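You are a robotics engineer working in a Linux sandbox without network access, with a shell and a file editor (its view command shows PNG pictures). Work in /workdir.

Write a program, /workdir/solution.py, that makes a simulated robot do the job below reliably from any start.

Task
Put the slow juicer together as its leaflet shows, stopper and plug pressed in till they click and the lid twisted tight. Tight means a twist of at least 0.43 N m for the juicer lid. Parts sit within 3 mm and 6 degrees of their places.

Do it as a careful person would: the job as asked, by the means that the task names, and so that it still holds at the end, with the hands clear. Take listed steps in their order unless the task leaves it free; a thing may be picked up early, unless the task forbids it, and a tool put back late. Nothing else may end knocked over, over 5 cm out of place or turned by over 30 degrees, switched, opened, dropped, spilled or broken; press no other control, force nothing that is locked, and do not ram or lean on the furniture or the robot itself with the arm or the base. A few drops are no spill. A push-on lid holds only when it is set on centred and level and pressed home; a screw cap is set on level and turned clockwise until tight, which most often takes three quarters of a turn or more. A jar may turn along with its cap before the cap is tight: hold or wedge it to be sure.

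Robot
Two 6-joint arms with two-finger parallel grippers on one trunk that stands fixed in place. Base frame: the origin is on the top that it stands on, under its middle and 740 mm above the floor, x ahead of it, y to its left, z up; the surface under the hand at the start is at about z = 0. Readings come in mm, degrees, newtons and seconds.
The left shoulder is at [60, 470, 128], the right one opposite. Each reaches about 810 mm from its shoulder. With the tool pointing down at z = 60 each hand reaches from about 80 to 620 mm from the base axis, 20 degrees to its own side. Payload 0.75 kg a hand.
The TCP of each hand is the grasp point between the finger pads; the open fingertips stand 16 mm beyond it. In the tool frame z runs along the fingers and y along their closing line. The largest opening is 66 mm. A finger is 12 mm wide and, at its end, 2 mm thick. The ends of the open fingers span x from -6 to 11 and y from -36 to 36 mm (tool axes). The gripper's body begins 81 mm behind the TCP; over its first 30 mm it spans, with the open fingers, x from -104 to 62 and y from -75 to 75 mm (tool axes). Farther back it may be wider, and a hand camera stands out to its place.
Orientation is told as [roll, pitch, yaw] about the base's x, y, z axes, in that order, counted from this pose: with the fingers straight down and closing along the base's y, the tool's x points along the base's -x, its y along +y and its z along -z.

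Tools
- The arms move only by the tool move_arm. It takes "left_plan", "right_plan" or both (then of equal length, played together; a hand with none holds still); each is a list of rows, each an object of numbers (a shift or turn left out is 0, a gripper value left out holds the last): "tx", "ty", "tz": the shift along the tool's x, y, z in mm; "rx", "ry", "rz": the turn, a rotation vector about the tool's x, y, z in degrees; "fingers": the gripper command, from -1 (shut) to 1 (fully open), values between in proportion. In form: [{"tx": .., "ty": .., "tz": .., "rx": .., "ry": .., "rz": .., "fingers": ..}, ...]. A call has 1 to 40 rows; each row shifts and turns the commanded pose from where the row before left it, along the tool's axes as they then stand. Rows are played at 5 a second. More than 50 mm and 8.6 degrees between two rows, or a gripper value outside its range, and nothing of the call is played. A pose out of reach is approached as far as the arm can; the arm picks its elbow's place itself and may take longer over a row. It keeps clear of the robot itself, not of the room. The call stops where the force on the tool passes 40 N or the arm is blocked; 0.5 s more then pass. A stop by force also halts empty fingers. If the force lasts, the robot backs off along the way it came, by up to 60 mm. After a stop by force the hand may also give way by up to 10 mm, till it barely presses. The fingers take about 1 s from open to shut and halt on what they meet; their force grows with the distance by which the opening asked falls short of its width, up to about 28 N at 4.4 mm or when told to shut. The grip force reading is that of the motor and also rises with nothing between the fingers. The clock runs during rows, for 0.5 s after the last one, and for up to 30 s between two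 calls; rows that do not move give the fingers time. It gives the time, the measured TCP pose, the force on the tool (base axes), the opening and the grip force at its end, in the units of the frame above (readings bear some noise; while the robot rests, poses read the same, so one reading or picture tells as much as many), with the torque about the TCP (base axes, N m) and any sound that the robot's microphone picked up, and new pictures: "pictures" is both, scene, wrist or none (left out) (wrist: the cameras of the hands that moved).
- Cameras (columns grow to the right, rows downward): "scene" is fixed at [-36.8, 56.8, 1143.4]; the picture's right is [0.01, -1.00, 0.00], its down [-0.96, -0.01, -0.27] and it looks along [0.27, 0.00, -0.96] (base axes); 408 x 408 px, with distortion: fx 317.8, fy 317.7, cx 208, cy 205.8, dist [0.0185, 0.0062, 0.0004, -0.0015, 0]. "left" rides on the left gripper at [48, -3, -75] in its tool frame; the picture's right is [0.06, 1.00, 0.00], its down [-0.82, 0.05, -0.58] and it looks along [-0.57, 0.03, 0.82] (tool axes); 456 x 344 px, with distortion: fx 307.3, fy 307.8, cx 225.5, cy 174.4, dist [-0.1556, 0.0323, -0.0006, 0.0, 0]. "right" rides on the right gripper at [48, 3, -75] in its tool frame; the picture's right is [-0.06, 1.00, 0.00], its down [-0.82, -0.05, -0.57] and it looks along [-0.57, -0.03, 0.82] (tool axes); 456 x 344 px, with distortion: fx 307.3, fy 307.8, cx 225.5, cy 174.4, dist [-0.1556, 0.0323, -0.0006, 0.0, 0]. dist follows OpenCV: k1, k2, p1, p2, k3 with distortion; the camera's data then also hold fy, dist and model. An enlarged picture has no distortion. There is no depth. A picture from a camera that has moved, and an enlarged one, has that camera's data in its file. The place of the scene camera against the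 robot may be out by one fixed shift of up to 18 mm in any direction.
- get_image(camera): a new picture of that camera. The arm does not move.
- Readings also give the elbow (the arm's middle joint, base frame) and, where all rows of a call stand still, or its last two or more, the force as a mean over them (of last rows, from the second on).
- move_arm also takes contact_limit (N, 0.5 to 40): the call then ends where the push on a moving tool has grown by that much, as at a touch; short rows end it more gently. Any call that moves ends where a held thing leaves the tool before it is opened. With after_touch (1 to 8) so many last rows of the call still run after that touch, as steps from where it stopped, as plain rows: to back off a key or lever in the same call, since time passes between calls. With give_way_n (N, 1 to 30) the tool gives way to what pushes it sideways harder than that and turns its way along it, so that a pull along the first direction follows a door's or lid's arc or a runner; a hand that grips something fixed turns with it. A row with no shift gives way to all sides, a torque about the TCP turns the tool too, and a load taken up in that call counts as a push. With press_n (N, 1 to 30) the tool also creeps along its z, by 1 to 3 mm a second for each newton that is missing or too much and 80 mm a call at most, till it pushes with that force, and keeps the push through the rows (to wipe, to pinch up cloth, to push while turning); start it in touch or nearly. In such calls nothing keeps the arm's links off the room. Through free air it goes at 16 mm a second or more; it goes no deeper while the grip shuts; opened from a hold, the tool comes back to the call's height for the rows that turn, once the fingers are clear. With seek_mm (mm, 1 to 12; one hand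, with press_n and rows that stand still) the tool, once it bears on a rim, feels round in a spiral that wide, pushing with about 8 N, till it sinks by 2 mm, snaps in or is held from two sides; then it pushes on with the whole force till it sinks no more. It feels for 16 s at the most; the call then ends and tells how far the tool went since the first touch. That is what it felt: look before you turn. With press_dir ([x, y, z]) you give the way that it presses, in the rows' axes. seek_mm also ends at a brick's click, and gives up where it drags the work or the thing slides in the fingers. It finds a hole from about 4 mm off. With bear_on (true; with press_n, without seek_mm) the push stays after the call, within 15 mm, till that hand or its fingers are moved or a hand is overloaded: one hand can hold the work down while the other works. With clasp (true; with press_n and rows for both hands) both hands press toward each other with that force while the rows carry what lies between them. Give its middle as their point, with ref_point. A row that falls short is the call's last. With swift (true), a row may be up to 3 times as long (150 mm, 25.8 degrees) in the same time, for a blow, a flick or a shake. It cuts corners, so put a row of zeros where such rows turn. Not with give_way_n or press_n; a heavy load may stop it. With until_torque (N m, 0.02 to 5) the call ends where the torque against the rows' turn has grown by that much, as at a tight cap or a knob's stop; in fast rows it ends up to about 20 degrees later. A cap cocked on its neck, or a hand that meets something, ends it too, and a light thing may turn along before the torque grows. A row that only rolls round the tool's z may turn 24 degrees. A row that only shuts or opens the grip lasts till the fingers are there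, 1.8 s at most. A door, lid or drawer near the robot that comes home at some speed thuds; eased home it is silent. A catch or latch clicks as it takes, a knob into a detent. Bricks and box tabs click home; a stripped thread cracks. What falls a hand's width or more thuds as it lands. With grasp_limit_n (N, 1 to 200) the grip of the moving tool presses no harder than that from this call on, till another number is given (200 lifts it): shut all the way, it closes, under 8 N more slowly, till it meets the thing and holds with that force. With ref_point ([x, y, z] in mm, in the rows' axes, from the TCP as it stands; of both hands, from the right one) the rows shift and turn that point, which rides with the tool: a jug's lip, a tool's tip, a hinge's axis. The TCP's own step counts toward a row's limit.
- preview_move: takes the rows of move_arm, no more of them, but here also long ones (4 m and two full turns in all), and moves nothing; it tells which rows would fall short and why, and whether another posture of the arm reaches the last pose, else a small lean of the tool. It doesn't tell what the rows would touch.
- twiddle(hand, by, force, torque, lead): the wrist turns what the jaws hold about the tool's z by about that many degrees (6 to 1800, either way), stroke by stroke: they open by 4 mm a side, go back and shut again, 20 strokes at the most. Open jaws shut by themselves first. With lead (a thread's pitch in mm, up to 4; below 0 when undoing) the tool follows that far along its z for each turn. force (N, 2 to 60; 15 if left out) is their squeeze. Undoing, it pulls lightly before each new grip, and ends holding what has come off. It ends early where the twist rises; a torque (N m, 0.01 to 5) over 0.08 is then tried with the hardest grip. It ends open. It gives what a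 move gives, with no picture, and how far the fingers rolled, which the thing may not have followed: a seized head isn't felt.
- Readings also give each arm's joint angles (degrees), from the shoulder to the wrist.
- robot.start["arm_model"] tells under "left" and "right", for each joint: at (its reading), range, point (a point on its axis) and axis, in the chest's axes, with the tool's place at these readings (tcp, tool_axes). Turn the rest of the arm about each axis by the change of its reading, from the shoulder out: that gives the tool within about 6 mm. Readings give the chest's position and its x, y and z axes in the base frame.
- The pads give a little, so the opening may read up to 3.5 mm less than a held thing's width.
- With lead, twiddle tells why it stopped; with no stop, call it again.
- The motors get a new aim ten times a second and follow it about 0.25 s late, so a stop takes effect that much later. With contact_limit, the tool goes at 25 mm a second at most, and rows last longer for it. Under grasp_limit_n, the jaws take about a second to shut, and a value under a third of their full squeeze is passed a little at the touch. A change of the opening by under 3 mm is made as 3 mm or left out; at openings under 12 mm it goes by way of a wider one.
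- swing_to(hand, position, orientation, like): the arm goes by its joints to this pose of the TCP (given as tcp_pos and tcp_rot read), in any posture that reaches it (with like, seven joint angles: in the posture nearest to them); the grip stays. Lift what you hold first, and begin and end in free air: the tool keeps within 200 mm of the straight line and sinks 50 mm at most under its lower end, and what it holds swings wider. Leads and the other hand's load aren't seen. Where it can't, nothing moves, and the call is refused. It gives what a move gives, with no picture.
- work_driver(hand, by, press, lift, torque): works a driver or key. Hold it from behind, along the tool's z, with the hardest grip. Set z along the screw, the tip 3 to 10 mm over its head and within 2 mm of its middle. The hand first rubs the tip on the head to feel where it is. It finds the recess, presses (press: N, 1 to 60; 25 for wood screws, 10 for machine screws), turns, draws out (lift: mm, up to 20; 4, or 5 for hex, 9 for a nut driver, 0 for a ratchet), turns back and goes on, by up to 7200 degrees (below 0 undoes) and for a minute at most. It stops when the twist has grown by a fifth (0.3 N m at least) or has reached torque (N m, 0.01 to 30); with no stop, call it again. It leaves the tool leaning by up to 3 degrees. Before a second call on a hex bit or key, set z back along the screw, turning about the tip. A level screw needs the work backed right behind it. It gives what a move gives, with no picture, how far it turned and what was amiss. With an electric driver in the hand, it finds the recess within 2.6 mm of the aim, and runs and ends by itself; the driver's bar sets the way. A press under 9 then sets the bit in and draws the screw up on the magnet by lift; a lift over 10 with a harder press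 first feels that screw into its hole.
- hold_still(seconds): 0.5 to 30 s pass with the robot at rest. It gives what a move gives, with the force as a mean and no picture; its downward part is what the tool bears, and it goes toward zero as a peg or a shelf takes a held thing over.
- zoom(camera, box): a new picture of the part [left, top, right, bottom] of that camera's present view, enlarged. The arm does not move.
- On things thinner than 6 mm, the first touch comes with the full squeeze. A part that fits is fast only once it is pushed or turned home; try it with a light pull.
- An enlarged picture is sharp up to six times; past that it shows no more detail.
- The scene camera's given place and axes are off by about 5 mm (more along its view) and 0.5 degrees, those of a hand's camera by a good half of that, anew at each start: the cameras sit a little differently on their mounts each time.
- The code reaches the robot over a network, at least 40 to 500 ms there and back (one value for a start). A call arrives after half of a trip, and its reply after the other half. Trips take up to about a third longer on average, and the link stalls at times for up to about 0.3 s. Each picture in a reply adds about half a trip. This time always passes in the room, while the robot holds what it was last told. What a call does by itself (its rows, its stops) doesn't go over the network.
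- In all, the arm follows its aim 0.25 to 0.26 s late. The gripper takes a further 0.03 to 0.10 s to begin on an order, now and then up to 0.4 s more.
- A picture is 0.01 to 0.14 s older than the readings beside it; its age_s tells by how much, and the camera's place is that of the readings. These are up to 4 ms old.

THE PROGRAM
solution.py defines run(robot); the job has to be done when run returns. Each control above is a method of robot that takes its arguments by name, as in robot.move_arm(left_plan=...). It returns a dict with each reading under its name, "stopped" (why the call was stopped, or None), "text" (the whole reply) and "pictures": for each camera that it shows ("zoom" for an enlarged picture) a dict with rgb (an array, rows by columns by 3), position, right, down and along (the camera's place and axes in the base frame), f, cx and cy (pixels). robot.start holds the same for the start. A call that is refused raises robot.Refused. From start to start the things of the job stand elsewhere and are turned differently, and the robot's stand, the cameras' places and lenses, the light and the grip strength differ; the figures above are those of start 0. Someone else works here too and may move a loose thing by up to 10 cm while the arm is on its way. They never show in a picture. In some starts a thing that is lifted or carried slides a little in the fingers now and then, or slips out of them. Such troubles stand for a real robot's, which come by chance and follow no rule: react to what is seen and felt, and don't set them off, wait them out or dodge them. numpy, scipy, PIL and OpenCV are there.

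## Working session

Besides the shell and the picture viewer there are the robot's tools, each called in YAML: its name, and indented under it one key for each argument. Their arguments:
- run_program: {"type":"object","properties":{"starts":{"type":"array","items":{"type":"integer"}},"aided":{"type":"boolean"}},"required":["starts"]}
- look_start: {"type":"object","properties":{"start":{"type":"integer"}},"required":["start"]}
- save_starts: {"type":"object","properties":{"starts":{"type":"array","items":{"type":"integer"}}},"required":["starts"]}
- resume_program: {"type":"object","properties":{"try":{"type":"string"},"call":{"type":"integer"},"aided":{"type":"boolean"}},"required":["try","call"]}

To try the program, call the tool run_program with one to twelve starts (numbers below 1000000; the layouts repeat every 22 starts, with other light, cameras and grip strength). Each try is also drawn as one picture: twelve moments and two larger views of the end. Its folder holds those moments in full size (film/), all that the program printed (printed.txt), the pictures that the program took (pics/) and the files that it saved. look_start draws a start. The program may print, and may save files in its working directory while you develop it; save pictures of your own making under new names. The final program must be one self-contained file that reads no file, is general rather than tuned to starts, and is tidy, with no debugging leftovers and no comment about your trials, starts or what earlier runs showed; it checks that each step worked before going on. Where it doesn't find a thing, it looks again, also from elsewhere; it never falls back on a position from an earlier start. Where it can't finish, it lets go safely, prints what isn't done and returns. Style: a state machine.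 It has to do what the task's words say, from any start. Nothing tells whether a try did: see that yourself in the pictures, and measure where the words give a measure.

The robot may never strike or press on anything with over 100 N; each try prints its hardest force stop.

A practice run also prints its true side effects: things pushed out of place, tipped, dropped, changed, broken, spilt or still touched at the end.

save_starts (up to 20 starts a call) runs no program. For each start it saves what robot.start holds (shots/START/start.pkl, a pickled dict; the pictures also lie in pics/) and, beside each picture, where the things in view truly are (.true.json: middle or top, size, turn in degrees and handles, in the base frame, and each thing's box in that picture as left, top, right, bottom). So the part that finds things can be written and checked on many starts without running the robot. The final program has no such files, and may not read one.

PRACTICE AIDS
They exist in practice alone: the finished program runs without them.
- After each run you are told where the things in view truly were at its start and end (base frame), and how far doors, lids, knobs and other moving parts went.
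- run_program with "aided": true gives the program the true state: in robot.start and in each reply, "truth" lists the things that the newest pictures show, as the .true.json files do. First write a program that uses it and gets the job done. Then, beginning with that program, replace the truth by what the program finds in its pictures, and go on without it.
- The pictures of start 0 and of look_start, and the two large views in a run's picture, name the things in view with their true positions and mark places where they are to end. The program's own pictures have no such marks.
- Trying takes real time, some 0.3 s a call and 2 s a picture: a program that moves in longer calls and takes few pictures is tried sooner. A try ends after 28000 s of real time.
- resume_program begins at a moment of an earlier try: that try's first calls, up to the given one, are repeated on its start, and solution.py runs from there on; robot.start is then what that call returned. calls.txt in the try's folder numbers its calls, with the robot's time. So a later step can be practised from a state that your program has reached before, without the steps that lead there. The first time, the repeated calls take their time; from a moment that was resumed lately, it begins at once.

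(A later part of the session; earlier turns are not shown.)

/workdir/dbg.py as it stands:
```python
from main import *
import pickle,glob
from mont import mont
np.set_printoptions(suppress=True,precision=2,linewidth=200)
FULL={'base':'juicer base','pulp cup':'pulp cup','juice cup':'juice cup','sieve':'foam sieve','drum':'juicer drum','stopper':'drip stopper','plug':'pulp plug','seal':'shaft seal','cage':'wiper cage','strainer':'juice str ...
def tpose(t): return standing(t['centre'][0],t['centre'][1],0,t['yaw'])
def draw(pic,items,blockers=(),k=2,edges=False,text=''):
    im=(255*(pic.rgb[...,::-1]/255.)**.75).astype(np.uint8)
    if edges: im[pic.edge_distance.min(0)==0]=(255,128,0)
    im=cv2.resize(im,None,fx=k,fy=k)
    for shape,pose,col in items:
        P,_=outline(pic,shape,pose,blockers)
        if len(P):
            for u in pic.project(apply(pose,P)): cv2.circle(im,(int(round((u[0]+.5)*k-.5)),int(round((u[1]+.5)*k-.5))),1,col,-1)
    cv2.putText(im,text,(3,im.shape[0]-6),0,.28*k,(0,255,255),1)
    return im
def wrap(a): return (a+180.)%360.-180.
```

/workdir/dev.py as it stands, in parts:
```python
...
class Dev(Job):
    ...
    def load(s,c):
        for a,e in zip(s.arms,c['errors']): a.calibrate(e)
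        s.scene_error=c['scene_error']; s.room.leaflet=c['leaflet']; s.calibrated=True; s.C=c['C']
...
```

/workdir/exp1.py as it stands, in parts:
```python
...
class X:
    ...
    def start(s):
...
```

```bash
cd /workdir; cat dev.py src/g_scene.py
```

```text
import main, os, time, sys, functools
from dbg import *
SHORT={v:k for k,v in FULL.items()}
def r1(v): return '['+' '.join('%.1f'%x for x in np.ravel(v))+']'
def say(*a): open('log.txt','a').write(' '.join(str(x) for x in a)+'\n')
class Spy:
    def __init__(s,r): s._r=r; s.start=r.start; s.Refused=r.Refused; s.n=0; s.truth={}; s.job=None; s.t=0; s.take(r.start); s.fill()
    def fill(s):
        s.start=dict(s.start); s.start['pictures']=dict(s.start.get('pictures') or {})
        for c in('scene','left','right'):
            if c not in s.start['pictures']: s.start['pictures'][c]=s.get_image(camera=c)['pictures'][c]
    def take(s,r):
        for t in r.get('truth') or []:
            n=SHORT.get(t['name'],t['name']); o=s.truth.get(n); m=s.job and s.job.move
            if n in FULL and o and (norm(np.array(t['centre'])-o['ref'])>1.8) and not (m and m.part.name==n and m.holding): say('    [%d] MOVED'%s.n,n,r1(o['ref']),r1(t['centre']),t['tilt']); o=None
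            t['ref']=t['centre'] if o is None or (m and m.part.name==n and m.holding) else o['ref']; s.truth[n]=t
    def __getattr__(s,name):
        def f(**k):
            r=getattr(s._r,name)(**k); s.n+=1; s.take(r); s.t=r.get('time_s',s.t)
            if r.get('heard') or r.get('stopped'): say('    [%d]'%s.n,r.get('heard'),r.get('stopped'))
            return r
        return f
def tr(spy,n):
    t=spy.truth.get(n); return t and 'T%s z%.0f tilt %s yaw %.0f'%(r1(t['centre'][:2]),t['foot_top_z'][0],t['tilt'],t['yaw'])
class Dev(Job):
    cache=True; k=0; resumed=False
    def save(s,tag,pic,items,text='',k=2):
        s.k+=1; cv2.imwrite(f'd{s.k:03d}_{tag.replace(" ","")}.jpg',draw(pic,items,text=text,k=k),[1,80])
    def key(s): return '/workdir/tmp/cal3_%s.pkl'%'_'.join('%.0f'%v for v in s.robot.start['pictures']['scene']['position'])
    def survey(s):
        if s.robot.start['time_s']>5 and not s.calibrated:
            c=pickle.load(open(s.key(),'rb')); s.load(c); s.robot.get_image(camera='scene'); s.room.poses={'base':c['base']}; gone=True
            for p in PARTS[::-1]:
                t=s.robot.truth.get(p.name)
                if t is not None and (p.name in s.unseated or t['foot_top_z'][0]<8): continue
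                if t is None and gone: continue
                gone=False; s.room.seated.add(p.name)
            for p in PARTS:
                if p.name in s.room.seated: s.room.poses[p.name]=s.room.seat(p)
            say('resumed',s.room.seated)
        return Job.survey(s)
    unseated=()
    def load(s,c):
        for a,e in zip(s.arms,c['errors']): a.calibrate(e)
        s.scene_error=c['scene_error']; s.room.leaflet=c['leaflet']; s.calibrated=True; s.C=c['C']
    def calibrate(s):
        if s.cache and os.path.exists(s.key()):
            c=pickle.load(open(s.key(),'rb')); s.room.shift_all(c['base']@inverse(s.room.poses['base'])); s.load(c); return s.survey
        nxt=Job.calibrate(s); B=s.room.poses['base']
        if 'base' in s.robot.truth: s.C=tpose(s.robot.truth['base'])@inverse(B)
        say(' off',r1(B[:2,3]-(s.C@B)[:2,3]),'yaw %.1f'%bearing(s.C[:,0]),*[r1(a.errors) for a in s.arms])
        pickle.dump(dict(errors=[a.errors for a in s.arms],base=B,C=s.C,scene_error=s.scene_error,leaflet=s.room.leaflet),open(s.key(),'wb')); return nxt
PU=[]
def PUSH(arm):
    t='P '+' '.join(PU); PU.clear(); return t
def install(job,spy):
    fit0=main.fit; job.fits=[]
    def fit1(pics,shape,guess,spread,frame=None,blockers=(),tries=3):
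        f=fit0(pics,shape,guess,spread,frame,blockers,tries); job.fits.append((pics[0],shape,guess,f)); del job.fits[:-20]; return f
    main.fit=fit1
    def wrap_(obj,name,after):
        f=getattr(obj,name)
        @functools.wraps(f)
        def g(*a,**k):
            job.fits.clear() if name in('locate','check_hold') else 0
            b=job.move and job.move.grasp.copy()
            try: r=f(*a,**k)
            except Exception as e:
                if name=='check_hold' and job.fits: after(None,a,k,b)
                raise
            after(r,a,k,b); return r
        setattr(obj,name,g)
    def mid(n,P): return r1(apply(job.C@P,(0,0,SHAPES[n].height/2))[:2])+' z%.1f'%P[2,3]
    def a_locate(r,a,k,b):
        pic,shape,guess,f=job.fits[-1]; job.save(a[1]+'_look',pic,[(shape,f.pose,(0,255,0))],'%.2f'%f.support)
        say('  look',a[1],'' if r is not None else 'FAILED','sup %.2f seen %.2f col %.2f'%(f.support,f.seen,Finder(pic,job.room).colour(a[1],f.pose)),r1(f.pose[:3,3]-a[2][:3,3]),'at',mid(a[1],f.pose),'tilt %.1f'%tilt(f.pose),tr(spy,a[1])); keep('look',a[1],pic,f.pose,guess=guess,spread=a[3])
    def a_hold(r,a,k,b):
        m=job.move; pic,shape,guess,f=max(job.fits[-len(m.part.squashes):],key=lambda t:t[3].merit); job.save(m.part.name+'_hold',pic,[(shape,f.pose,(0,255,0))],'%.2f'%f.support)
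        P=m.arm.tool()@inverse(m.grasp)
        say('  hold sup %.2f seen %.2f k %.2f n %d'%(f.support,f.seen,np.linalg.det(guess),len(job.fits)),r1(unscrew(shift(0,0,-12)@inverse(m.grasp)@b@shift(0,0,12))),'open',m.arm.opening,'tilt %.1f'%tilt(P),'at',mid(m.part.name,P),tr(spy,m.part.name))
        keep('hold',m.part.name,pic,f.pose,grasp=b)
    def keep(kind,name,pic,pose,**more):
        pickle.dump(dict(kind=kind,name=name,rgb=pic.rgb,cam=pic.pose,focal=pic.focal,centre=pic.centre,lens=pic.lens,fingers=(pic.blockers[0][0].half*2,pic.blockers[0][1]),pose=pose,poses=dict(job.room.poses),seated=set(job.room.seated),truth=dict(spy.truth),C=job.C,**more),open('p%03d.pkl'%job.k,'wb'))
    def a_drum(r,a,k,b):
        pic,shape,G,g=job.fits[-1]; job.save('spouts',pic,[(shape,g.pose,(0,255,0))],'%.2f'%g.support); m=job.move; B=job.room.poses['base']
        say('     spouts sup %.2f seen %.2f'%(g.support,g.seen),r1((g.pose-B)[:2,3]),'yaw %.1f'%(bearing(g.pose[:,0])-bearing(B[:,0])),tr(spy,'drum'))
    wrap_(job,'follow_drum',a_drum)
    wrap_(job,'locate',a_locate); wrap_(job,'check_hold',a_hold)
    find0=Finder.find
    def find1(F,names,spots,toppled):
        names=list(names); find0(F,names,spots,toppled); R=job.room
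        say('  find',toppled,'missing',job.missing,*(['\n    %s %.2f at %s tilt %.0f %s'%(n,F.confirm(n,R.poses[n])[0],mid(n,R.poses[n]),tilt(R.poses[n]),tr(spy,n)) for n in names if n in R.poses] if len(names)<13 else []))
        pic=F.picture; rgb=pic.rgb; pic.rgb=(rgb*(1-.4*pic.hidden[...,None])).astype(np.uint8)
        job.save('find',pic,[(SHAPES[n],p,(0,255,0)) for n,p in R.poses.items()],k=1 if pic.size[0]>600 else 2); pic.rgb=rgb
        if names and job.calibrated: pickle.dump(dict(kind='find',names=names,rgb=pic.rgb,cam=pic.pose,focal=pic.focal,centre=pic.centre,lens=pic.lens,hidden=pic.hidden,poses=dict(R.poses),seated=set(R.seated),leaflet=R.leaflet,truth=dict(spy.truth),C=job.C),open('f%03d.pkl'%job.k,'wb'))
    Finder.find=find1
    for arm in job.arms:
        def a_motion(name,arm=arm):
            def after(r,a,k,b):
                m=job.move
                if name=='bear_down' and a[2]==0 or name=='sink' and sys._getframe(2).f_code.co_name in('come_down','line_up'): return
                if m and m.holding: say('   [%d]'%spy.n,name,a[2:] if name=='bear_down' else '','%.1f'%(r or 0),'foot',r1(-arm.miss(m.tool(),m.foot)),'tilt %.1f'%tilt(arm.tool()@inverse(m.grasp)),r1(arm.reply[arm.side+'_force']),arm.opening,PUSH(arm))
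                else: say('   [%d]'%spy.n,'come_down',r1(-arm.miss(a[0],a[1])),PUSH(arm))
            return after
        for name in('come_down','bear_down','sink'): wrap_(arm,name,a_motion(name))
        def a_press(r,a,k,b,arm=arm): say('   [%d] press'%spy.n,a[0],'tips',r1(apply(arm.tool(),FINGERTIPS)-job.room.seat(job.move.part)[:3,3]),'elbow %.0f'%arm.joints[2],r1(arm.reply[arm.side+'_force']),arm.opening)
        def a_roll(r,a,k,b,arm=arm):
            if r>0.2 or a[0]<0: say('   [%d] roll %.0f'%(spy.n,a[0]),r,'q6 %.0f'%arm.joints[5],tr(spy,'lid'))
        wrap_(arm,'press',a_press); wrap_(arm,'roll',a_roll)
        def pushing(point,arm=arm,f=arm.pushing):
            v=f(point); L=sys._getframe(1).f_locals; PU.append('%.0f/%.1f'%(v,-arm.miss(L['pose'],point)[2])); return v
        arm.pushing=pushing
    def state(name):
        f=getattr(job,name)
        @functools.wraps(f)
        def g():
            m=job.move
            if name=='approach': say('==',m.part.name,m.arm.side,'lean %.0f cost %.1f'%(180-tilt(m.grasp),m.cost),'' if m.to_seat else 'RELAY '+r1(m.target[:2,3]),'TOUCHUP'*bool(m.touch_up),'call',spy.n,'t %.0f real %.0f'%(spy.t,time.time()-T0))
            elif name not in('choose','grasp','carry','lower','release','verify','accept'): say(' >',name,'call',spy.n,'t %.0f real %.0f'%(spy.t,time.time()-T0))
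            if name=='choose' and job.until and job.until in job.room.seated: return None
            try: return f()
            except Exception as e: say(' TROUBLE',name,e); raise
        setattr(job,name,g)
    for name in STATES:
        if hasattr(job,name): state(name)
    main.print=lambda *a: (say(' PRINT',*a) if not str(a[0]).startswith('Not') and str(a[0]).startswith('verify') else 0,print(*a))
STATES='survey calibrate choose approach grasp carry lower release click tighten verify accept recover push_seal search put_aside give_up'.split()
def run(robot,**opt):
    global T0; T0=time.time()
    spy=Spy(robot); job=spy.job=Dev(spy); job.C=np.eye(4); job.until=None; job.__dict__.update(opt); install(job,spy)
    try: job.run()
    finally:
        spy.get_image(camera='scene'); say('END t %.0f real %.0f calls %d'%(spy.t,time.time()-T0,spy.n))
        for n in FULL: say('  ',n,tr(spy,n))
# ---------------------------------------------------------------- finding the parts

TABLE = np.array([(-60.0, -700.0), (820.0, 520.0)])
TILES = [(x, y) for x in (200, 540) for y in (-420, -80, 260)]


def overhead(robot):
    """Enlarged pictures of the scene camera, joined into one that looks straight down, at a pixel to the mm."""
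    whole = robot.get_image(camera="scene")["pictures"]["scene"]
    view = Picture(whole)
    shots = [whole]
    for x, y in TILES:
        middle = np.array([x, y, 30.0])
        half = min(210 * view.scale(middle), view.size.min() / 2)
        centre = np.clip(view.project(middle), half, view.size - half)
        box = np.r_[centre - half, centre + half].tolist()
        shots.append(robot.zoom(camera="scene", box=box)["pictures"]["zoom"])
    return join(shots)


def join(shots):
    (x, y, height), (near, right), (far, left) = shots[0]["position"], *TABLE
    floor = np.stack(np.meshgrid(np.arange(far, near, -1), np.arange(left, right, -1), [0.0], indexing="ij"), -1)[:, :, 0]
    rgb, weights = np.zeros(floor.shape, np.float32), np.full(floor.shape[:2], 1e-6, np.float32)
    for shot in shots:
        view = Picture(shot)
        pixels = view.project(floor).astype(np.float32)
        inside = np.minimum(pixels, view.size - 1 - pixels).min(-1)
        weight = np.clip(inside, 0, 20 if shot is not shots[0] else 0.01)
        rgb += weight[..., None] * cv2.remap(shot["rgb"], pixels, None, cv2.INTER_CUBIC)
        weights += weight
    return {"rgb": (rgb / weights[..., None]).astype(np.uint8), "position": (x, y, height), "right": (0, -1, 0),
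            "down": (-1, 0, 0), "along": (0, 0, -1), "f": height, "cx": left - y, "cy": far - x}


def first(items):
    return items[0]


def tints(picture):
    """Every pixel's colour, in the terms of COLOURS."""
    red, green, blue = np.moveaxis(np.log(picture.plain + 0.03), -1, 0)
    light = (red + green + blue) / 3
    table = table_points((50, -450), (520, 350), 10)
    table = table[picture.sees(table, ())]
    light -= np.median(light[picture.index(picture.project(table))] if len(table) else light)
    return np.dstack([red - green, blue - green, light])


class Finder:
    """Searches a picture for things that rest on the table, by their colours and edges."""

    SURE = 0.33

    def __init__(self, picture, room):
        self.picture, self.room, self.colours = picture, room, tints(picture)
        self.shade = 1.0 if picture.blockers else 0.35     # a hand casts shadows, and its camera sees little table

    def likeness(self, colours, name):
        """From 1 for the colour of this thing down to 0."""
        colour = np.array(COLOURS[name], np.float32)
        spread = np.r_[0.1 + 0.2 * np.abs(colour[:2]), self.shade].astype(np.float32)
        return 1 / (1 + (((colours - colour) / spread) ** 2).sum(-1) / 4) ** 2

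    def leaflet(self):
        """The leaflet's place, from the front edge of the sheet behind the base, or None."""
        base = self.room.poses["base"]
        xs, ys = base[0, 3] + np.arange(120, 450, 2.0), base[1, 3] + np.arange(-400, 400, 4.0)
        spots = np.stack(np.meshgrid(xs, ys, [0.0], indexing="ij"), -1)[:, :, 0]
        paper = self.likeness(self.colours[self.picture.index(self.picture.project(spots))], "leaflet") > 0.4
        share = cv2.blur(paper.astype(np.float32), (104, 3))
        rows = np.flatnonzero(share.max(1) > 0.7)
        if len(rows):
            row = share[min(rows[0] + 2, len(xs) - 1)]
            return standing(xs[rows[0]] + 92, ys[row > row.max() - 0.02].mean())
        return None

    def matches(self, shape, rest, alike, spots):
        """How well a shape in this rest pose matches at each spot."""
        picture, scores = self.picture, np.zeros(len(spots))
        cells = spots[:, 0] // 130 * 100 + spots[:, 1] // 130
        for cell in np.unique(cells):
            middle = spots[cells == cell].mean(0)
            pose, offsets = shift(*middle) @ rest, (spots[cells == cell] - middle)[:, None]
            points, tangents = outline(picture, shape, pose, ())
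            if len(points) >= 8:
                every = 1 + len(points) // 70
                points, skin = apply(pose, points[::every]), apply(pose, shape.skin[::3])
                skin = skin[picture.sees(skin, [(shape, pose)])]
                normals = picture.normals(points, tangents[::every] @ pose[:3, :3].T)
                edges = picture.nearness(picture.project(points + offsets), normals, 3 * picture.scale(middle))
                colour = alike[picture.index(picture.project(skin + offsets))].sum(1) / max(len(skin), 1)
                scores[cells == cell] = edges.mean(1) * (0.4 + colour)
        return scores

    def colour(self, name, pose):
        """How well the picture has the thing's colour where it would show."""
        skin = apply(pose, SHAPES[name].skin)
        skin = skin[self.picture.sees(skin, [(SHAPES[name], pose), *self.room.blockers(name)])]
        colours = self.colours[self.picture.index(self.picture.project(skin))]
        return self.likeness(colours, name).sum() / (len(skin) + 3)

    def in_view(self, name, pose):
        return self.picture.holds(apply(pose, SHAPES[name].skin)).mean() > 0.6

    def confirm(self, name, guess):
        """The score and pose of a thing that rests near the guess; one with a front and a back is tried both ways."""
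        shape, found = SHAPES[name], []
        frame = shift(*apply(guess, (0, 0, shape.height / 2)))
        spread = (3, 3, 0, 0, 0, 5 * (shape.keyed or 1 < tilt(guess) < 179))
        for turn in (0, 180) if shape.keyed else (0,):
            best = fit([self.picture], shape, guess @ spin(2, turn), spread, frame, self.room.blockers(name))
            found.append((best.merit * (0.4 + self.colour(name, best.pose)), best.pose))
        return max(found, key=first)

    def candidates(self, name, rests, spots, count=4):
        """The best places for a thing among these spots, as pairs of score and pose."""
        picture, shape, alike = self.picture, SHAPES[name], self.likeness(self.colours, name)
        spots, guesses = spots[picture.holds(spots)], []
        for rest in rests if len(spots) else ():
            middle = apply(rest, (0, 0, shape.height / 2))
            width = 1 + int(min(2 * shape.radius, 110) * picture.scale(spots.mean(0)))
            promise = cv2.blur(alike, (width, width))[picture.index(picture.project(spots + middle[2] * UP))]
            yaws = range(0, 180, 12) if shape.keyed else range(0, 360, 15) if 1 < tilt(rest) < 179 else (0,)
            hopeful, own = spots[np.argsort(-promise)[:12000 if len(yaws) == 1 else 3000]], []
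            for yaw in yaws:
                pose = spin(2, yaw) @ shift(-middle[0], -middle[1]) @ rest
                scores = self.matches(shape, pose, alike, hopeful)
                for _ in range(count):
                    best = np.argmax(scores)
                    own.append((scores[best], shift(*hopeful[best]) @ pose))
                    scores[norm(hopeful - hopeful[best]) < shape.radius / 2] = 0
            guesses += sorted(own, key=first)[-count:]
        return sorted((self.confirm(name, guess) for _, guess in guesses), key=first, reverse=True)

    def find(self, names, spots, toppled):
        """Puts into the room those of these parts that show at one of the spots, the surest first."""
        room, found = self.room, []
        spots = spots[room.gaps(spots + 6 * UP, table=False, fixtures=False) > 0]
        for name in names:
            rests = SHAPES[name].rests()[:None if toppled else 1]
            found += [(score - 0.03 * (tilt(pose) > 1), name, pose) for score, pose in self.candidates(name, rests, spots)]
        for score, name, pose in sorted(found, key=first, reverse=True):
            inside = room.gaps(apply(pose, SHAPES[name].skin), table=False, fixtures=False) < -2
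            if score > self.SURE and name not in room.poses and inside.mean() < 0.1 and self.in_view(name, pose):
                room.poses[name] = pose
```

```bash
cd /workdir; cat src/c_vision.py; ls runs/028_start8 | head -30; cat brief.py
```

```text
# ---------------------------------------------------------------- pictures

def camera_pose(shot):
    pose = shift(*shot["position"])
    left, _, right = np.linalg.svd(np.array([shot["right"], shot["down"], shot["along"]], float).T)
    pose[:3, :3] = left @ right
    return pose


class Picture:
    """A camera picture with the camera's pose, its edges by direction and its colours."""

    BINS = 12

    def __init__(self, shot, pose=None, blockers=()):
        self.rgb = shot["rgb"]
        self.pose = camera_pose(shot) if pose is None else pose
        self.focal = np.array([shot["f"], shot.get("fy") or shot["f"]], float)
        self.centre = np.array([shot["cx"], shot["cy"]], float)
        self.lens = shot.get("dist")
        self.size = np.array(self.rgb.shape[1::-1])
        self.blockers = list(blockers)
        self.hidden = np.zeros(self.rgb.shape[:2], np.uint8)
        self.plain = cv2.GaussianBlur(self.rgb.astype(np.float32) / 255, (0, 0), 0.9)
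        self.linear = cv2.GaussianBlur((self.rgb.astype(np.float32) / 255) ** 2, (0, 0), 0.8)
        self.edge_distance = self.find_edges()

    def find_edges(self):
        """For each direction, how far every pixel is from an edge that runs this way."""
        soft = cv2.GaussianBlur(np.sqrt(self.plain + 0.03), (0, 0), 0.7)
        dx, dy = cv2.Sobel(soft, -1, 1, 0), cv2.Sobel(soft, -1, 0, 1)
        xx, xy, yy = (dx * dx).sum(2), (dx * dy).sum(2), (dy * dy).sum(2)
        angle = 0.5 * np.arctan2(2 * xy, xx - yy)
        size = 1000 * np.sqrt((xx + yy + np.hypot(xx - yy, 2 * xy)) / 2)
        floor = float(np.clip(1.8 * np.median(size), 35, 70))
        edges = cv2.Canny((size * np.cos(angle)).astype(np.int16), (size * np.sin(angle)).astype(np.int16),
                          floor, 1.7 * floor, L2gradient=True) > 0
        maps = []
        for k in range(self.BINS):
            along = np.abs((angle / np.pi * self.BINS - k + self.BINS / 2) % self.BINS - self.BINS / 2) < 1.1
            maps.append(cv2.distanceTransform((~(edges & along)).astype(np.uint8), cv2.DIST_L2, 3))
        return np.minimum(np.array(maps), 60).astype(np.float16)

    def project(self, points):
        local = (np.asarray(points, float) - self.pose[:3, 3]) @ self.pose[:3, :3]
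        flat = np.clip(local[..., :2] / np.maximum(local[..., 2:], 1e-3), -1.6, 1.6)
        if self.lens is not None:
            k1, k2, p1, p2, k3 = self.lens
            x, y, rr = flat[..., 0], flat[..., 1], (flat ** 2).sum(-1)
            gain = 1 + rr * (k1 + rr * (k2 + rr * k3))
            flat = np.stack([x * gain + 2 * p1 * x * y + p2 * (rr + 2 * x * x),
                             y * gain + 2 * p2 * x * y + p1 * (rr + 2 * y * y)], -1)
        return flat * self.focal + self.centre

    def normals(self, points, tangents):
        along = unit(self.project(points + 0.1 * tangents) - self.project(points))
        return np.c_[along[:, 1], -along[:, 0]]

    def scale(self, point):
        """Pixels per mm at this point."""
        return self.focal[0] / max(norm(point - self.pose[:3, 3]), 1.0)

    def hide(self, corners):
        """Leaves out what lies behind the body with these corners."""
        cv2.fillConvexPoly(self.hidden, cv2.convexHull(self.project(corners).astype(np.int32)), 1)

    def holds(self, points, margin=4):
        pixels = self.project(points)
        return ((pixels > margin) & (pixels < self.size - 1 - margin)).all(-1) & (self.hidden[self.index(pixels)] == 0)

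    def sees(self, points, blockers):
        """Which points lie in the picture with nothing known between them and the camera."""
        seen = self.holds(points)
        rays = self.pose[:3, 3] - points
        length, rays = norm(rays), unit(rays)
        for shape, pose in [*blockers, *self.blockers]:
            middle = apply(pose, (0, 0, shape.height / 2)) - points
            nearest = (middle * rays).sum(1)
            near = seen & (norm(middle - nearest[:, None] * rays) < shape.bound) & (nearest > -shape.bound)
            if near.any():
                steps = np.maximum(nearest[near] - shape.bound, 0.8)[:, None] + np.arange(0, 2 * shape.bound, 1.5)
                back = np.linalg.inv(pose)
                path = apply(back, points[near])[:, None] + steps[..., None] * (rays[near] @ back[:3, :3].T)[:, None]
                seen[near] = ~(shape.blocks(path) & (steps < length[near, None] - 15)).any(1)
        return seen

    def index(self, pixels):
        column, row = np.moveaxis(np.clip(pixels + 0.5, 0, self.size - 1).astype(np.int32), -1, 0)
        return row, column

    def nearness(self, pixels, normals, tolerance):
        """From 1 on an edge of the right direction down to 0 far from any."""
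        bins = np.round(np.arctan2(normals[:, 1], normals[:, 0]) / np.pi * self.BINS).astype(int) % self.BINS
        distance = self.edge_distance[(bins, *self.index(pixels))].astype(np.float32)
        return 1 / (1 + (distance / tolerance) ** 2)

    def edge_offsets(self, pixels, normals, reach):
        """The way along each normal to the best edge within reach, and whether there is one."""
        steps = np.arange(-reach - 1, reach + 1.01, 0.5)
        spots = (pixels[:, None] + steps[:, None] * normals[:, None]).astype(np.float32)
        profile = cv2.remap(self.linear, spots, None, cv2.INTER_LINEAR, borderMode=cv2.BORDER_REPLICATE)
        slope, steps = norm(profile[:, 2:] - profile[:, :-2]), steps[1:-1]
        contrast = slope / (profile[:, 1:-1].mean(2) + 0.01) ** 0.75
        peaks = np.zeros_like(slope)
        peaks[:, 1:-1] = contrast[:, 1:-1] * ((slope[:, 1:-1] >= slope[:, 2:]) & (slope[:, 1:-1] > slope[:, :-2]))
        best = np.clip(np.argmax(np.sqrt(peaks) * np.exp(-(steps / reach) ** 2), 1), 1, len(steps) - 2)
        each = np.arange(len(pixels))
        before, top, after = (slope[each, best + k] for k in (-1, 0, 1))
        fine = np.clip(0.25 * (before - after) / (before - 2 * top + after - 1e-9), -0.25, 0.25)
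        return steps[best] + fine, peaks[each, best] > 0.035


@dataclass
class Fit:
    pose: np.ndarray
    support: float = 0.0
    seen: float = 0.0
    merit: float = -1.0
    information: np.ndarray = None


def moved(pose, frame, step):
    return frame @ screw(step) @ inverse(frame) @ pose


def pixel_rates(picture, points, frame):
    """Pixels of the points, and how they change with each shift and turn in this frame."""
    pixels = picture.project(points)
    moves = [np.broadcast_to(frame[:3, k], points.shape) for k in range(3)]
    moves += [np.radians(np.cross(frame[:3, k], points - frame[:3, 3])) for k in range(3)]
    return pixels, np.array([(picture.project(points + 0.01 * move) - pixels) / 0.01 for move in moves])


def outline(picture, shape, pose, blockers):
    """The shape's edge points and tangents that show in the picture, in the shape's frame."""
    points, tangents = shape.edges(apply(np.linalg.inv(pose), picture.pose[:3, 3]))
    seen = picture.sees(apply(pose, points), [(shape, pose), *blockers])
    return points[seen], tangents[seen]


def refine(pictures, shape, guess, frame, spread, step, blockers):
    """Least squares on the nearest edges, starting from a step away from the guess."""
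    loose = 1 / np.maximum(spread, 1e-3) ** 2
    step = step.copy()
    for reach in (3.5, 2.5, 2, 1.5, 1.5):
        pose = moved(guess, frame, step)
        if reach > 2:
            outlines = [outline(picture, shape, pose, blockers) for picture in pictures]
        information, pull, hits = np.zeros((6, 6)), np.zeros(6), []
        for picture, (points, tangents) in zip(pictures, outlines):
            if len(points) < 8:
                continue
            points = apply(pose, points)
            normals = picture.normals(points, tangents @ pose[:3, :3].T)
            pixels, rates = pixel_rates(picture, points, frame @ shift(*step[:3]))
            offsets, found = picture.edge_offsets(pixels, normals, reach)
            rates = (rates * normals).sum(2)
            noise = math.hypot(0.3, 0.12 * picture.scale(points.mean(0)))
            weight = found / (1 + (offsets / max(noise, reach / 3.5)) ** 2) / noise ** 2 / 4
            information += (rates * weight) @ rates.T
            pull += (rates * weight) @ offsets
            hits.append(picture.nearness(pixels, normals, 1.0 + noise))
        if not hits:
            return Fit(guess)
        step += np.linalg.solve(information + np.diag(loose), pull - loose * step)
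    hits = np.concatenate(hits)
    merit = hits.mean() * len(hits) / (len(hits) + 15) - 0.004 * (loose * step ** 2).sum()
    return Fit(moved(guess, frame, step), float(np.mean(hits > 0.5)), len(hits) / len(shape.points), merit, information)


def fit(pictures, shape, guess, spread, frame=None, blockers=(), tries=3):
    """The pose near the guess that best explains the pictures' edges.

    spread is the guess's uncertainty: three shifts and three turns in frame (the guess's own if left out).
    """
    frame = guess if frame is None else frame
    spread = np.array(spread, float)
    random = np.random.default_rng(0)
    views = []
    for picture in pictures:
        points, tangents = outline(picture, shape, guess, blockers)
        if len(points) >= 8:
            every = 1 + len(points) // 130
            points = apply(guess, points[::every])
            views.append((picture, picture.normals(points, tangents[::every] @ guess[:3, :3].T),
                          *pixel_rates(picture, points, frame)))
    if not views:
        return Fit(guess)
    across = np.concatenate([(rates * normals).sum(2) for _, normals, _, rates in views], 1)
    metric = across @ across.T / across.shape[1]

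    def scores(steps, tolerance):
        near = [picture.nearness(pixels + np.tensordot(steps, rates, 1), normals, tolerance)
                for picture, normals, pixels, rates in views]
        return np.concatenate(near, 1).mean(1) - 0.004 * ((steps / np.maximum(spread, 1e-3)) ** 2).sum(1)

    def apart(steps, step):
        return np.sqrt((((steps - step) @ metric) * (steps - step)).sum(-1))

    width = math.sqrt(np.diag(metric) @ spread ** 2)
    steps = random.normal(size=(6000, 6)) * spread * 1.2
    steps[0] = 0
    tolerance = max(1.5, width / 7)
    while True:
        ranked, leaders = steps[np.argsort(-scores(steps, tolerance))[:600]], []
        while len(ranked) and len(leaders) < (12 if tolerance > 1.5 else tries):
            leaders.append(ranked[0])
            ranked = ranked[apart(ranked, ranked[0]) > 1.2 * tolerance]
        if tolerance <= 1.5:
            break
        scatter = np.linalg.inv(metric / (0.8 * tolerance) ** 2 + np.diag(2 / np.maximum(spread, 1e-4) ** 2))
        jitter = random.normal(size=(200, 6)) @ np.linalg.cholesky(scatter).T
        steps = (np.array(leaders)[:, None] + jitter).reshape(-1, 6)
        tolerance = max(1.5, tolerance * 0.6)
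    return max((refine(pictures, shape, guess, frame, spread, step, blockers) for step in leaders),
               key=lambda found: found.merit)


calls.txt
d001_find.jpg
d002_find.jpg
d003_pulpcup_look.jpg
d004_pulpcup_look.jpg
d005_pulpcup_hold.jpg
d006_pulpcup_hold.jpg
d007_pulpcup_look.jpg
d008_juicecup_look.jpg
d009_juicecup_look.jpg
d010_juicecup_hold.jpg
d011_juicecup_hold.jpg
d012_juicecup_hold.jpg
d013_juicecup_hold.jpg
d014_juicecup_hold.jpg
d015_juicecup_hold.jpg
d016_juicecup_hold.jpg
d017_juicecup_hold.jpg
d018_juicecup_hold.jpg
d019_juicecup_hold.jpg
d020_juicecup_hold.jpg
d021_juicecup_hold.jpg
d022_juicecup_hold.jpg
d023_juicecup_hold.jpg
d024_juicecup_hold.jpg
d025_juicecup_hold.jpg
d026_juicecup_hold.jpg
d027_find.jpg
d028_juicecup_look.jpg
d029_juicecup_look.jpg
import sys,re
for d in sys.argv[1:]:
    print('#####',d)
    L=open(d+'/log.txt').read().split('\n'); out=[]; cur=''
    for l in L:
        m=re.match(r'\s+hold sup ([\d.]+) seen [\d.]+ k ([\d.]+) n (\d+) \[(.*?)\] open ([\d.]+) tilt ([\d.]+) at \[(.*?)\] z([-\d.]+) (?:T\[(.*?)\] z([-\d.]+) tilt (\d+))?',l)
        if m:
            v=[float(x) for x in m[4].split()]; e=[a-b for a,b in zip(map(float,m[7].split()+[m[8]]),map(float,m[9].split()+[m[10]]))] if m[9] else [0]
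            if float(m[1])>.6 and max(map(abs,v[:3]))<3 and max(map(abs,v[3:]))<5 and max(map(abs,e))<3.2: cur+=' h'; continue
            cur+=' H(%s %s e%s t%s)'%(m[1],m[4],[round(x) for x in e],m[11]); continue
        m=re.match(r'\s+look (.*?) (FAILED)? sup ([\d.]+) seen [\d.]+ col ([\d.]+) \[.*?\] at \[(.*?)\] z([-\d.]+) tilt ([\d.]+) (?:T\[(.*?)\] z([-\d.]+) tilt (\d+))?',l)
        if m:
            e=[a-b for a,b in zip(map(float,m[5].split()+[m[6]]),map(float,m[8].split()+[m[9]]))] if m[8] else [0]
            if not m[2] and float(m[3])>.62 and max(map(abs,e))<2.5 and float(m[7])<3: cur+=' l'; continue
            cur+=' L(%s%s e%s t%s/%s)'%(m[2] or '',m[3],[round(x) for x in e],m[7],m[10]); continue
        m=re.match(r'\s+\[\d+\] come_down +([-\d.]+) foot \[(.*?)\] tilt ([\d.]+)',l)
        if m: cur+=' d' if float(m[1])<1.5 and max(abs(float(x)) for x in m[2].split()[:2])<1.5 else ' D(%s t%s)'%(m[2],m[3]); continue
        m=re.match(r'\s+\[\d+\] come_down \[(.*?)\]',l)
        if m: cur+=' g' if max(abs(float(x)) for x in m[1].split())<2 else ' G(%s)'%m[1]; continue
        m=re.match(r'\s+\[\d+\] press (\d+) tips \[.*? ([-\d.]+)\]',l)
        if m: cur+=' p%s:%s'%(m[1],m[2]); continue
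        m=re.match(r'\s+\[\d+\] roll ([-\d]+) ([-\d.]+)',l)
        if m: cur+=' r'+m[2]; continue
        m=re.match(r'\s+\[(\d+)\] MOVED (.*?) \[(.*?)\] \[(.*?)\] (\d+)',l)
        if m:
            e=[float(b)-float(a) for a,b in zip(m[3].split(),m[4].split())]
            if max(map(abs,e))>3.5 or int(m[5])>3: cur+=' MOVED[%s](%s %s t%s)'%(m[1],m[2],[round(x) for x in e],m[5])
            continue
        if 'spouts' in l: cur+=' s'+l.split()[2]; continue
        if 'bear_down' in l: cur+=' b'; continue
        if ' sink ' in l or 'find True missing []'==l.strip(): continue
        if l.startswith('==') or l.startswith('END'): out.append(cur); cur=re.sub(r' real \d+','',l); continue
        if out and out[-1].startswith('') and cur.startswith('END'): cur+=' |'+re.sub(r'\.0| tilt 0| yaw \S+','',l.strip()); continue
        cur+=' '+re.sub(r' t \d+ real \d+| None','',l.strip())
    print('\n'.join(out+[cur]))
```

```bash
cd /workdir; cat > solution.py <<'E'
def run(robot):
    print(robot.start['text'][:1500])
    print({k:v for k,v in robot.start.items() if k not in('pictures','text','truth','arm_model')})
E
python - <<'E'
import pickle,glob
f=glob.glob('/workdir/shots/*/start.pkl')[0]
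s=pickle.load(open(f,'rb'))
for j in s['arm_model']['right']['joints'] if isinstance(s['arm_model']['right'],dict) and 'joints' in s['arm_model']['right'] else [s['arm_model']['right']]: print(j)
E
python brief.py runs/028_start7 | cut -c1-400 | head -50; ls runs/028_start8 | grep -v '^[dpf][0-9]'
```

```text
{'at': [0.11, -19.5, 0.0, 91.72, -0.13, 108.18, 0.03], 'range': [[-175.0, 175.0], [-104.0, 70.0], [0.0, 0.0], [2.0, 178.0], [-175.0, 175.0], [-105.0, 126.0], [-175.0, 175.0]], 'point': [[60.0, -470.0, -48.0], [60.0, -470.0, 0.0], [60.0, -470.0, 0.0], [16.0, -470.1, 302.7], [206.4, -469.7, 363.8], [301.7, -469.5, 394.3], [300.9, -469.8, 289.6]], 'axis': [[0.0, 0.0, 1.0], [-0.0019, 1.0, 0.0], [0.0, 0.0, 0.0], [-0.0019, 1.0, 0.0], [0.9522, 0.0018, 0.3054], [-0.0012, 1.0, -0.0022], [-0.007, -0.0022, -1.0]], 'slides': [False, False, False, False, False, False, False], 'tcp': [300.3, -470.0, 194.6], 'tool_axes': [[-1.0, 0.0, 0.0062], [0.0, 1.0, -0.0022], [-0.0062, -0.0022, -1.0]]}
##### runs/028_start7
 > survey call 0 find False missing [] > calibrate call 11 > survey call 11
== pulp cup right lean 0 cost 0.0   call 18 t 16 l l g h h d l
== juice cup right lean 20 cost 1.4   call 46 t 83 l l g h h d l #### tips 11 squeeze 5
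== sieve right lean 0 cost 0.0 RELAY [107.9 -201.7]  call 81 t 134 l l g H(0.93 1.6 0.2 6.7 0.9 -0.7 0.9 e[-2, 2, 2] t1) H(0.93 0.6 -0.5 3.9 0.9 -1.0 3.3 e[-1, 3, -2] t1) d MOVED[110](sieve [0, -2, -4] t0)
== sieve right lean 2 cost 0.0 RELAY [107.9 -201.7]  call 112 t 180 l #### tips 11 squeeze 10
== sieve right lean 0 cost 0.0 RELAY [107.7 -205.2]  call 114 t 181 l l g H(0.95 2.0 -0.3 3.6 2.3 0.1 1.4 e[-2, 2, 2] t3) h d MOVED[141](sieve [-2, -3, -4] t0)
== sieve right lean 3 cost 0.0 RELAY [107.7 -205.2]  call 143 t 220 l #### tips 14 squeeze 200
== sieve right lean 0 cost 0.0 RELAY [106.5 -209.4]  call 145 t 222 L(0.95 e[0, 3, 0] t0.3/0) L(0.96 e[-1, 3, -1] t0.2/0) g h h d
== sieve right lean 1 cost 0.0 RELAY [106.5 -209.4]  call 173 t 260 l #### tips 14 squeeze 8
== sieve right lean 0 cost 0.0 RELAY [105.8 -212.2]  call 175 t 262 l L(0.96 e[-1, 2, 0] t0.2/0) g h h d MOVED[201](sieve [1, -4, -4] t0)
== sieve right lean 1 cost 0.0 RELAY [105.8 -212.2]  call 203 t 299 l #### tips 17 squeeze 200
== sieve right lean 0 cost 0.0 RELAY [105.7 -219.3]  call 205 t 301 L(0.90 e[-1, 3, -1] t0.4/0) L(0.93 e[-1, 3, -1] t0.2/0) g h h d
== sieve right lean 1 cost 0.0 RELAY [105.7 -219.3]  call 233 t 340 l #### tips 17 squeeze 8
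== sieve right lean 0 cost 0.0 RELAY [102.3 -223.7]  call 235 t 341 l l g h H(0.92 -0.0 -0.1 -0.0 -0.1 -0.0 0.0 e[-1, 3, -1] t1) d
== sieve right lean 1 cost 0.0 RELAY [102.3 -223.7]  call 263 t 380 l #### tips 8 squeeze 200
== sieve right lean 0 cost 0.0 RELAY [101.5 -228.5]  call 265 t 381 l L(0.91 e[-1, 2, -1] t0.2/0) g MOVED[278](sieve [-3, -1, 3] t6) H(0.84 -0.6 1.3 3.5 -9.1 1.0 0.3 e[1, 3, 12] t16) H(0.95 -0.9 0.0 -0.9 -3.7 -0.5 1.4 e[0, 2, 12] t16) d MOVED[292](sieve [-1, -4, 0] t3)
== sieve right lean 13 cost 0.0 RELAY [101.5 -228.5]  call 295 t 423 L(0.96 e[-1, 3, -1] t0.2/0) #### tips 8 squeeze 8
== sieve right lean 0 cost 0.0 RELAY [103.5 -233.1]  call 297 t 425 L(0.88 e[-1, 3, -1] t0.2/0) L(0.91 e[-1, 3, 0] t0.2/0) g H(0.93 1.3 0.5 6.3 -2.9 -0.9 -0.4 e[-1, 3, 2] t4) h D(-1.6 0.3 2.4 t0.8) MOVED[324](sieve [-1, -3, 0] t5)
== sieve right lean 4 cost 0.0 RELAY [103.5 -233.1]  call 327 t 466 l #### tips 19.5 squeeze 200
== sieve right lean 0 cost 0.0 RELAY [101.9 -236.4]  call 329 t 467 l L(0.92 e[-1, 2, 0] t0.1/0) g h h d MOVED[353](sieve [0, -4, 1] t2)
== sieve right lean 1 cost 0.0 RELAY [101.9 -236.4]  call 356 t 504 L(0.91 e[-1, 2, 0] t0.4/0) #### tips 19.5 squeeze 8
== sieve right lean 0 cost 0.0 RELAY [100.7 -242.1]  call 358 t 505 L(0.88 e[-1, 3, -1] t0.5/0) L(0.92 e[-1, 3, -1] t0.2/0) g h h d MOVED[382](sieve [-1, -4, -1] t1)
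== sieve right lean 1 cost 0.0 RELAY [100.7 -242.1]  call 385 t 542 L(0.90 e[-1, 3, 0] t0.4/0)
== juice cup left lean 0 cost 0.0   call 387 t 544 l l g #### pushed 0 T[345.0 86.0] z12 tilt 3 yaw -74
== juice cup left lean 0 cost 0.0   call 412 t 588 l
== juice cup left lean 0 cost 0.0   call 414 t 589 l l g #### pushed 90 T[340.0 92.0] z11 tilt 6 yaw -78 MOVED[435](juice cup [1, -4, -3] t0)
== juice cup left lean 0 cost 0.0   call 437 t 618 l
== juice cup left lean 0 cost 0.0   call 439 t 619 l l g #### pushed 180 T[337.0 87.0] z11 tilt 2 yaw -79
== juice cup left lean 0 cost 0.0   call 462 t 648 l
== juice cup left lean 0 cost 0.0   call 464 t 650 l l g #### pushed 270 T[340.0 84.0] z12 tilt 0 yaw -83
== juice cup left lean 0 cost 0.0   call 487 t 678 l
== juice cup left lean 0 cost 0.0   call 489 t 679 l l g #### pushed 45 T[346.0 89.0] z10 tilt 6 yaw -79
== juice cup left lean 0 cost 0.0   call 513 t 710 l 
calls.txt
film
film.png
log.txt
pics
printed.txt
solution.py
```

resume_program:
  try: "028_start8"
  call: 66
  aided: true

```text
start 8: the program ran to its end; ended at 106 s after 0 calls; force stops 0; side effects: sj juice cup is still touched; picture: runs/029_start8/film.png
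truly, at the start (base frame, mm): juicer base middle [320.0, -70.0, 69.0], turned -90.0 degrees; juice cup middle [228.0, -385.0, 35.0], turned 12.0 degrees; pulp cup middle [264.0, -513.0, 35.0], turned 75.0 degrees; foam sieve middle [161.0, -211.0, 12.0], turned -107.0 degrees; juicer drum middle [475.0, 190.0, 25.0], turned -90.0 degrees; shaft seal middle [156.0, -124.0, 5.0], turned -175.0 degrees; wiper cage middle [354.0, -339.0, 28.0], turned -94.0 degrees; juice strainer middle [571.0, -400.0, 33.0], turned -117.0 degrees; juicer auger middle [404.0, -457.0, 35.0], turned 69.0 degrees; feed hopper middle [467.0, -40.0, 18.0], turned -77.0 degrees; food pusher middle [183.0, 13.0, 40.0], turned 69.0 degrees; drip stopper middle [212.0, -76.0, 11.0], turned 16.0 degrees; pulp plug middle [127.0, -343.0, 11.0], turned -26.0 degrees; juicer lid middle [136.0, 165.0, 46.0], turned -91.0 degrees; puzzle slider middle [325.0, 480.0, 14.0], turned -90.0 degrees; puzzle slider middle [325.0, 565.0, 14.0], turned -90.0 degrees
truly, at the end (base frame, mm): juicer base middle [320.0, -70.0, 69.0], turned -90.0 degrees; juice cup middle [318.0, 63.0, 162.0], turned 65.0 degrees; pulp cup middle [322.0, -202.0, 47.0], turned 136.0 degrees; foam sieve middle [161.0, -211.0, 12.0], turned -107.0 degrees; juicer drum middle [475.0, 190.0, 25.0], turned -90.0 degrees; shaft seal middle [156.0, -124.0, 5.0], turned -175.0 degrees; wiper cage middle [354.0, -339.0, 28.0], turned -94.0 degrees; juice strainer middle [571.0, -400.0, 33.0], turned -117.0 degrees; juicer auger middle [404.0, -457.0, 35.0], turned 69.0 degrees; feed hopper middle [467.0, -40.0, 18.0], turned -77.0 degrees; food pusher middle [183.0, 13.0, 40.0], turned 69.0 degrees; drip stopper middle [212.0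, -76.0, 11.0], turned 16.0 degrees; pulp plug middle [127.0, -343.0, 11.0], turned -26.0 degrees; juicer lid middle [136.0, 165.0, 46.0], turned -91.0 degrees; puzzle board middle [310.0, 810.0, 33.0], turned -90.0 degrees; hiding cup middle [465.0, 840.0, 21.0], turned -90.0 degrees
time_s: 105.8
left_tcp_pos: [259.9, 820.2, 314.5]
left_tcp_rot: [0.0, 1.0, 60.0]
left_force: [0.4, -0.3, 1.0]
left_wrist_torque: [-0.02, 0.03, 0.01]
left_opening: 65.9
left_finger_force: 0.1
left_joint angles: [-60.3, 13.3, 0.0, 55.6, -0.1, 112.1, -0.3]
left_elbow: [123.1, 580.0, 405.9]
right_tcp_pos: [286.9, 56.2, 196.6]
right_tcp_rot: [-4.7, -7.0, 110.7]
right_force: [-3.0, -8.4, -1.9]
right_wrist_torque: [0.27, -0.17, -0.07]
right_opening: 2.4
right_finger_force: 32.5
right_joint angles: [66.2, 50.9, 0.0, 14.8, 1.6, 105.9, -43.7]
right_elbow: [169.0, -223.0, 270.8]
right hand out of reach, approached as far as the arm can: row 33 (row 33: the arm is stretched; short by 12.0 mm and 1.0 degrees)
right joints allow a turn about the tool's z of: [210.0, -130.0]
chest position: [-0.1, -0.0, 128.1]
chest axes: [[1.0, 0.0, 0.0], [0.0, 1.0, 0.0], [0.0, 0.0, 1.0]]
{'stopped': None, 'time_s': 105.8, 'left_tcp_pos': [259.9, 820.2, 314.5], 'left_tcp_rot': [0.0, 1.0, 60.0], 'left_force': [0.4, -0.3, 1.0], 'left_wrist_torque': [-0.02, 0.03, 0.01], 'left_opening': 65.9, 'left_finger_force': 0.1, 'left_joint angles': [-60.3, 13.3, 0.0, 55.6, -0.1, 112.1, -0.3], 'left_elbow': [123.1, 580.0, 405.9], 'right_tcp_pos': [286.9, 56.2, 196.6], 'right_tcp_rot': [-4.7, -7.0, 110.7], 'right_force': [-3.0, -8.4, -1.9], 'right_wrist_torque': [0.27, -0.17, -0.07], 'right_opening': 2.4, 'right_finger_force': 32.5, 'right_joint angles': [66.2, 50.9, 0.0, 14.8, 1.6, 105.9, -43.7], 'right_elbow': [169.0, -223.0, 270.8],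 'right hand out of reach, approached as far as the arm can': 'row 33 (row 33: the arm is stretched; short by 12.0 mm and 1.0 degrees)', "right joints allow a turn about the tool's z of": [210.0, -130.0], 'chest position': [-0.1, -0.0, 128.1], 'chest axes': [[1.0, 0.0, 0.0], [0.0, 1.0, 0.0], [0.0, 0.0, 1.0]]}
```

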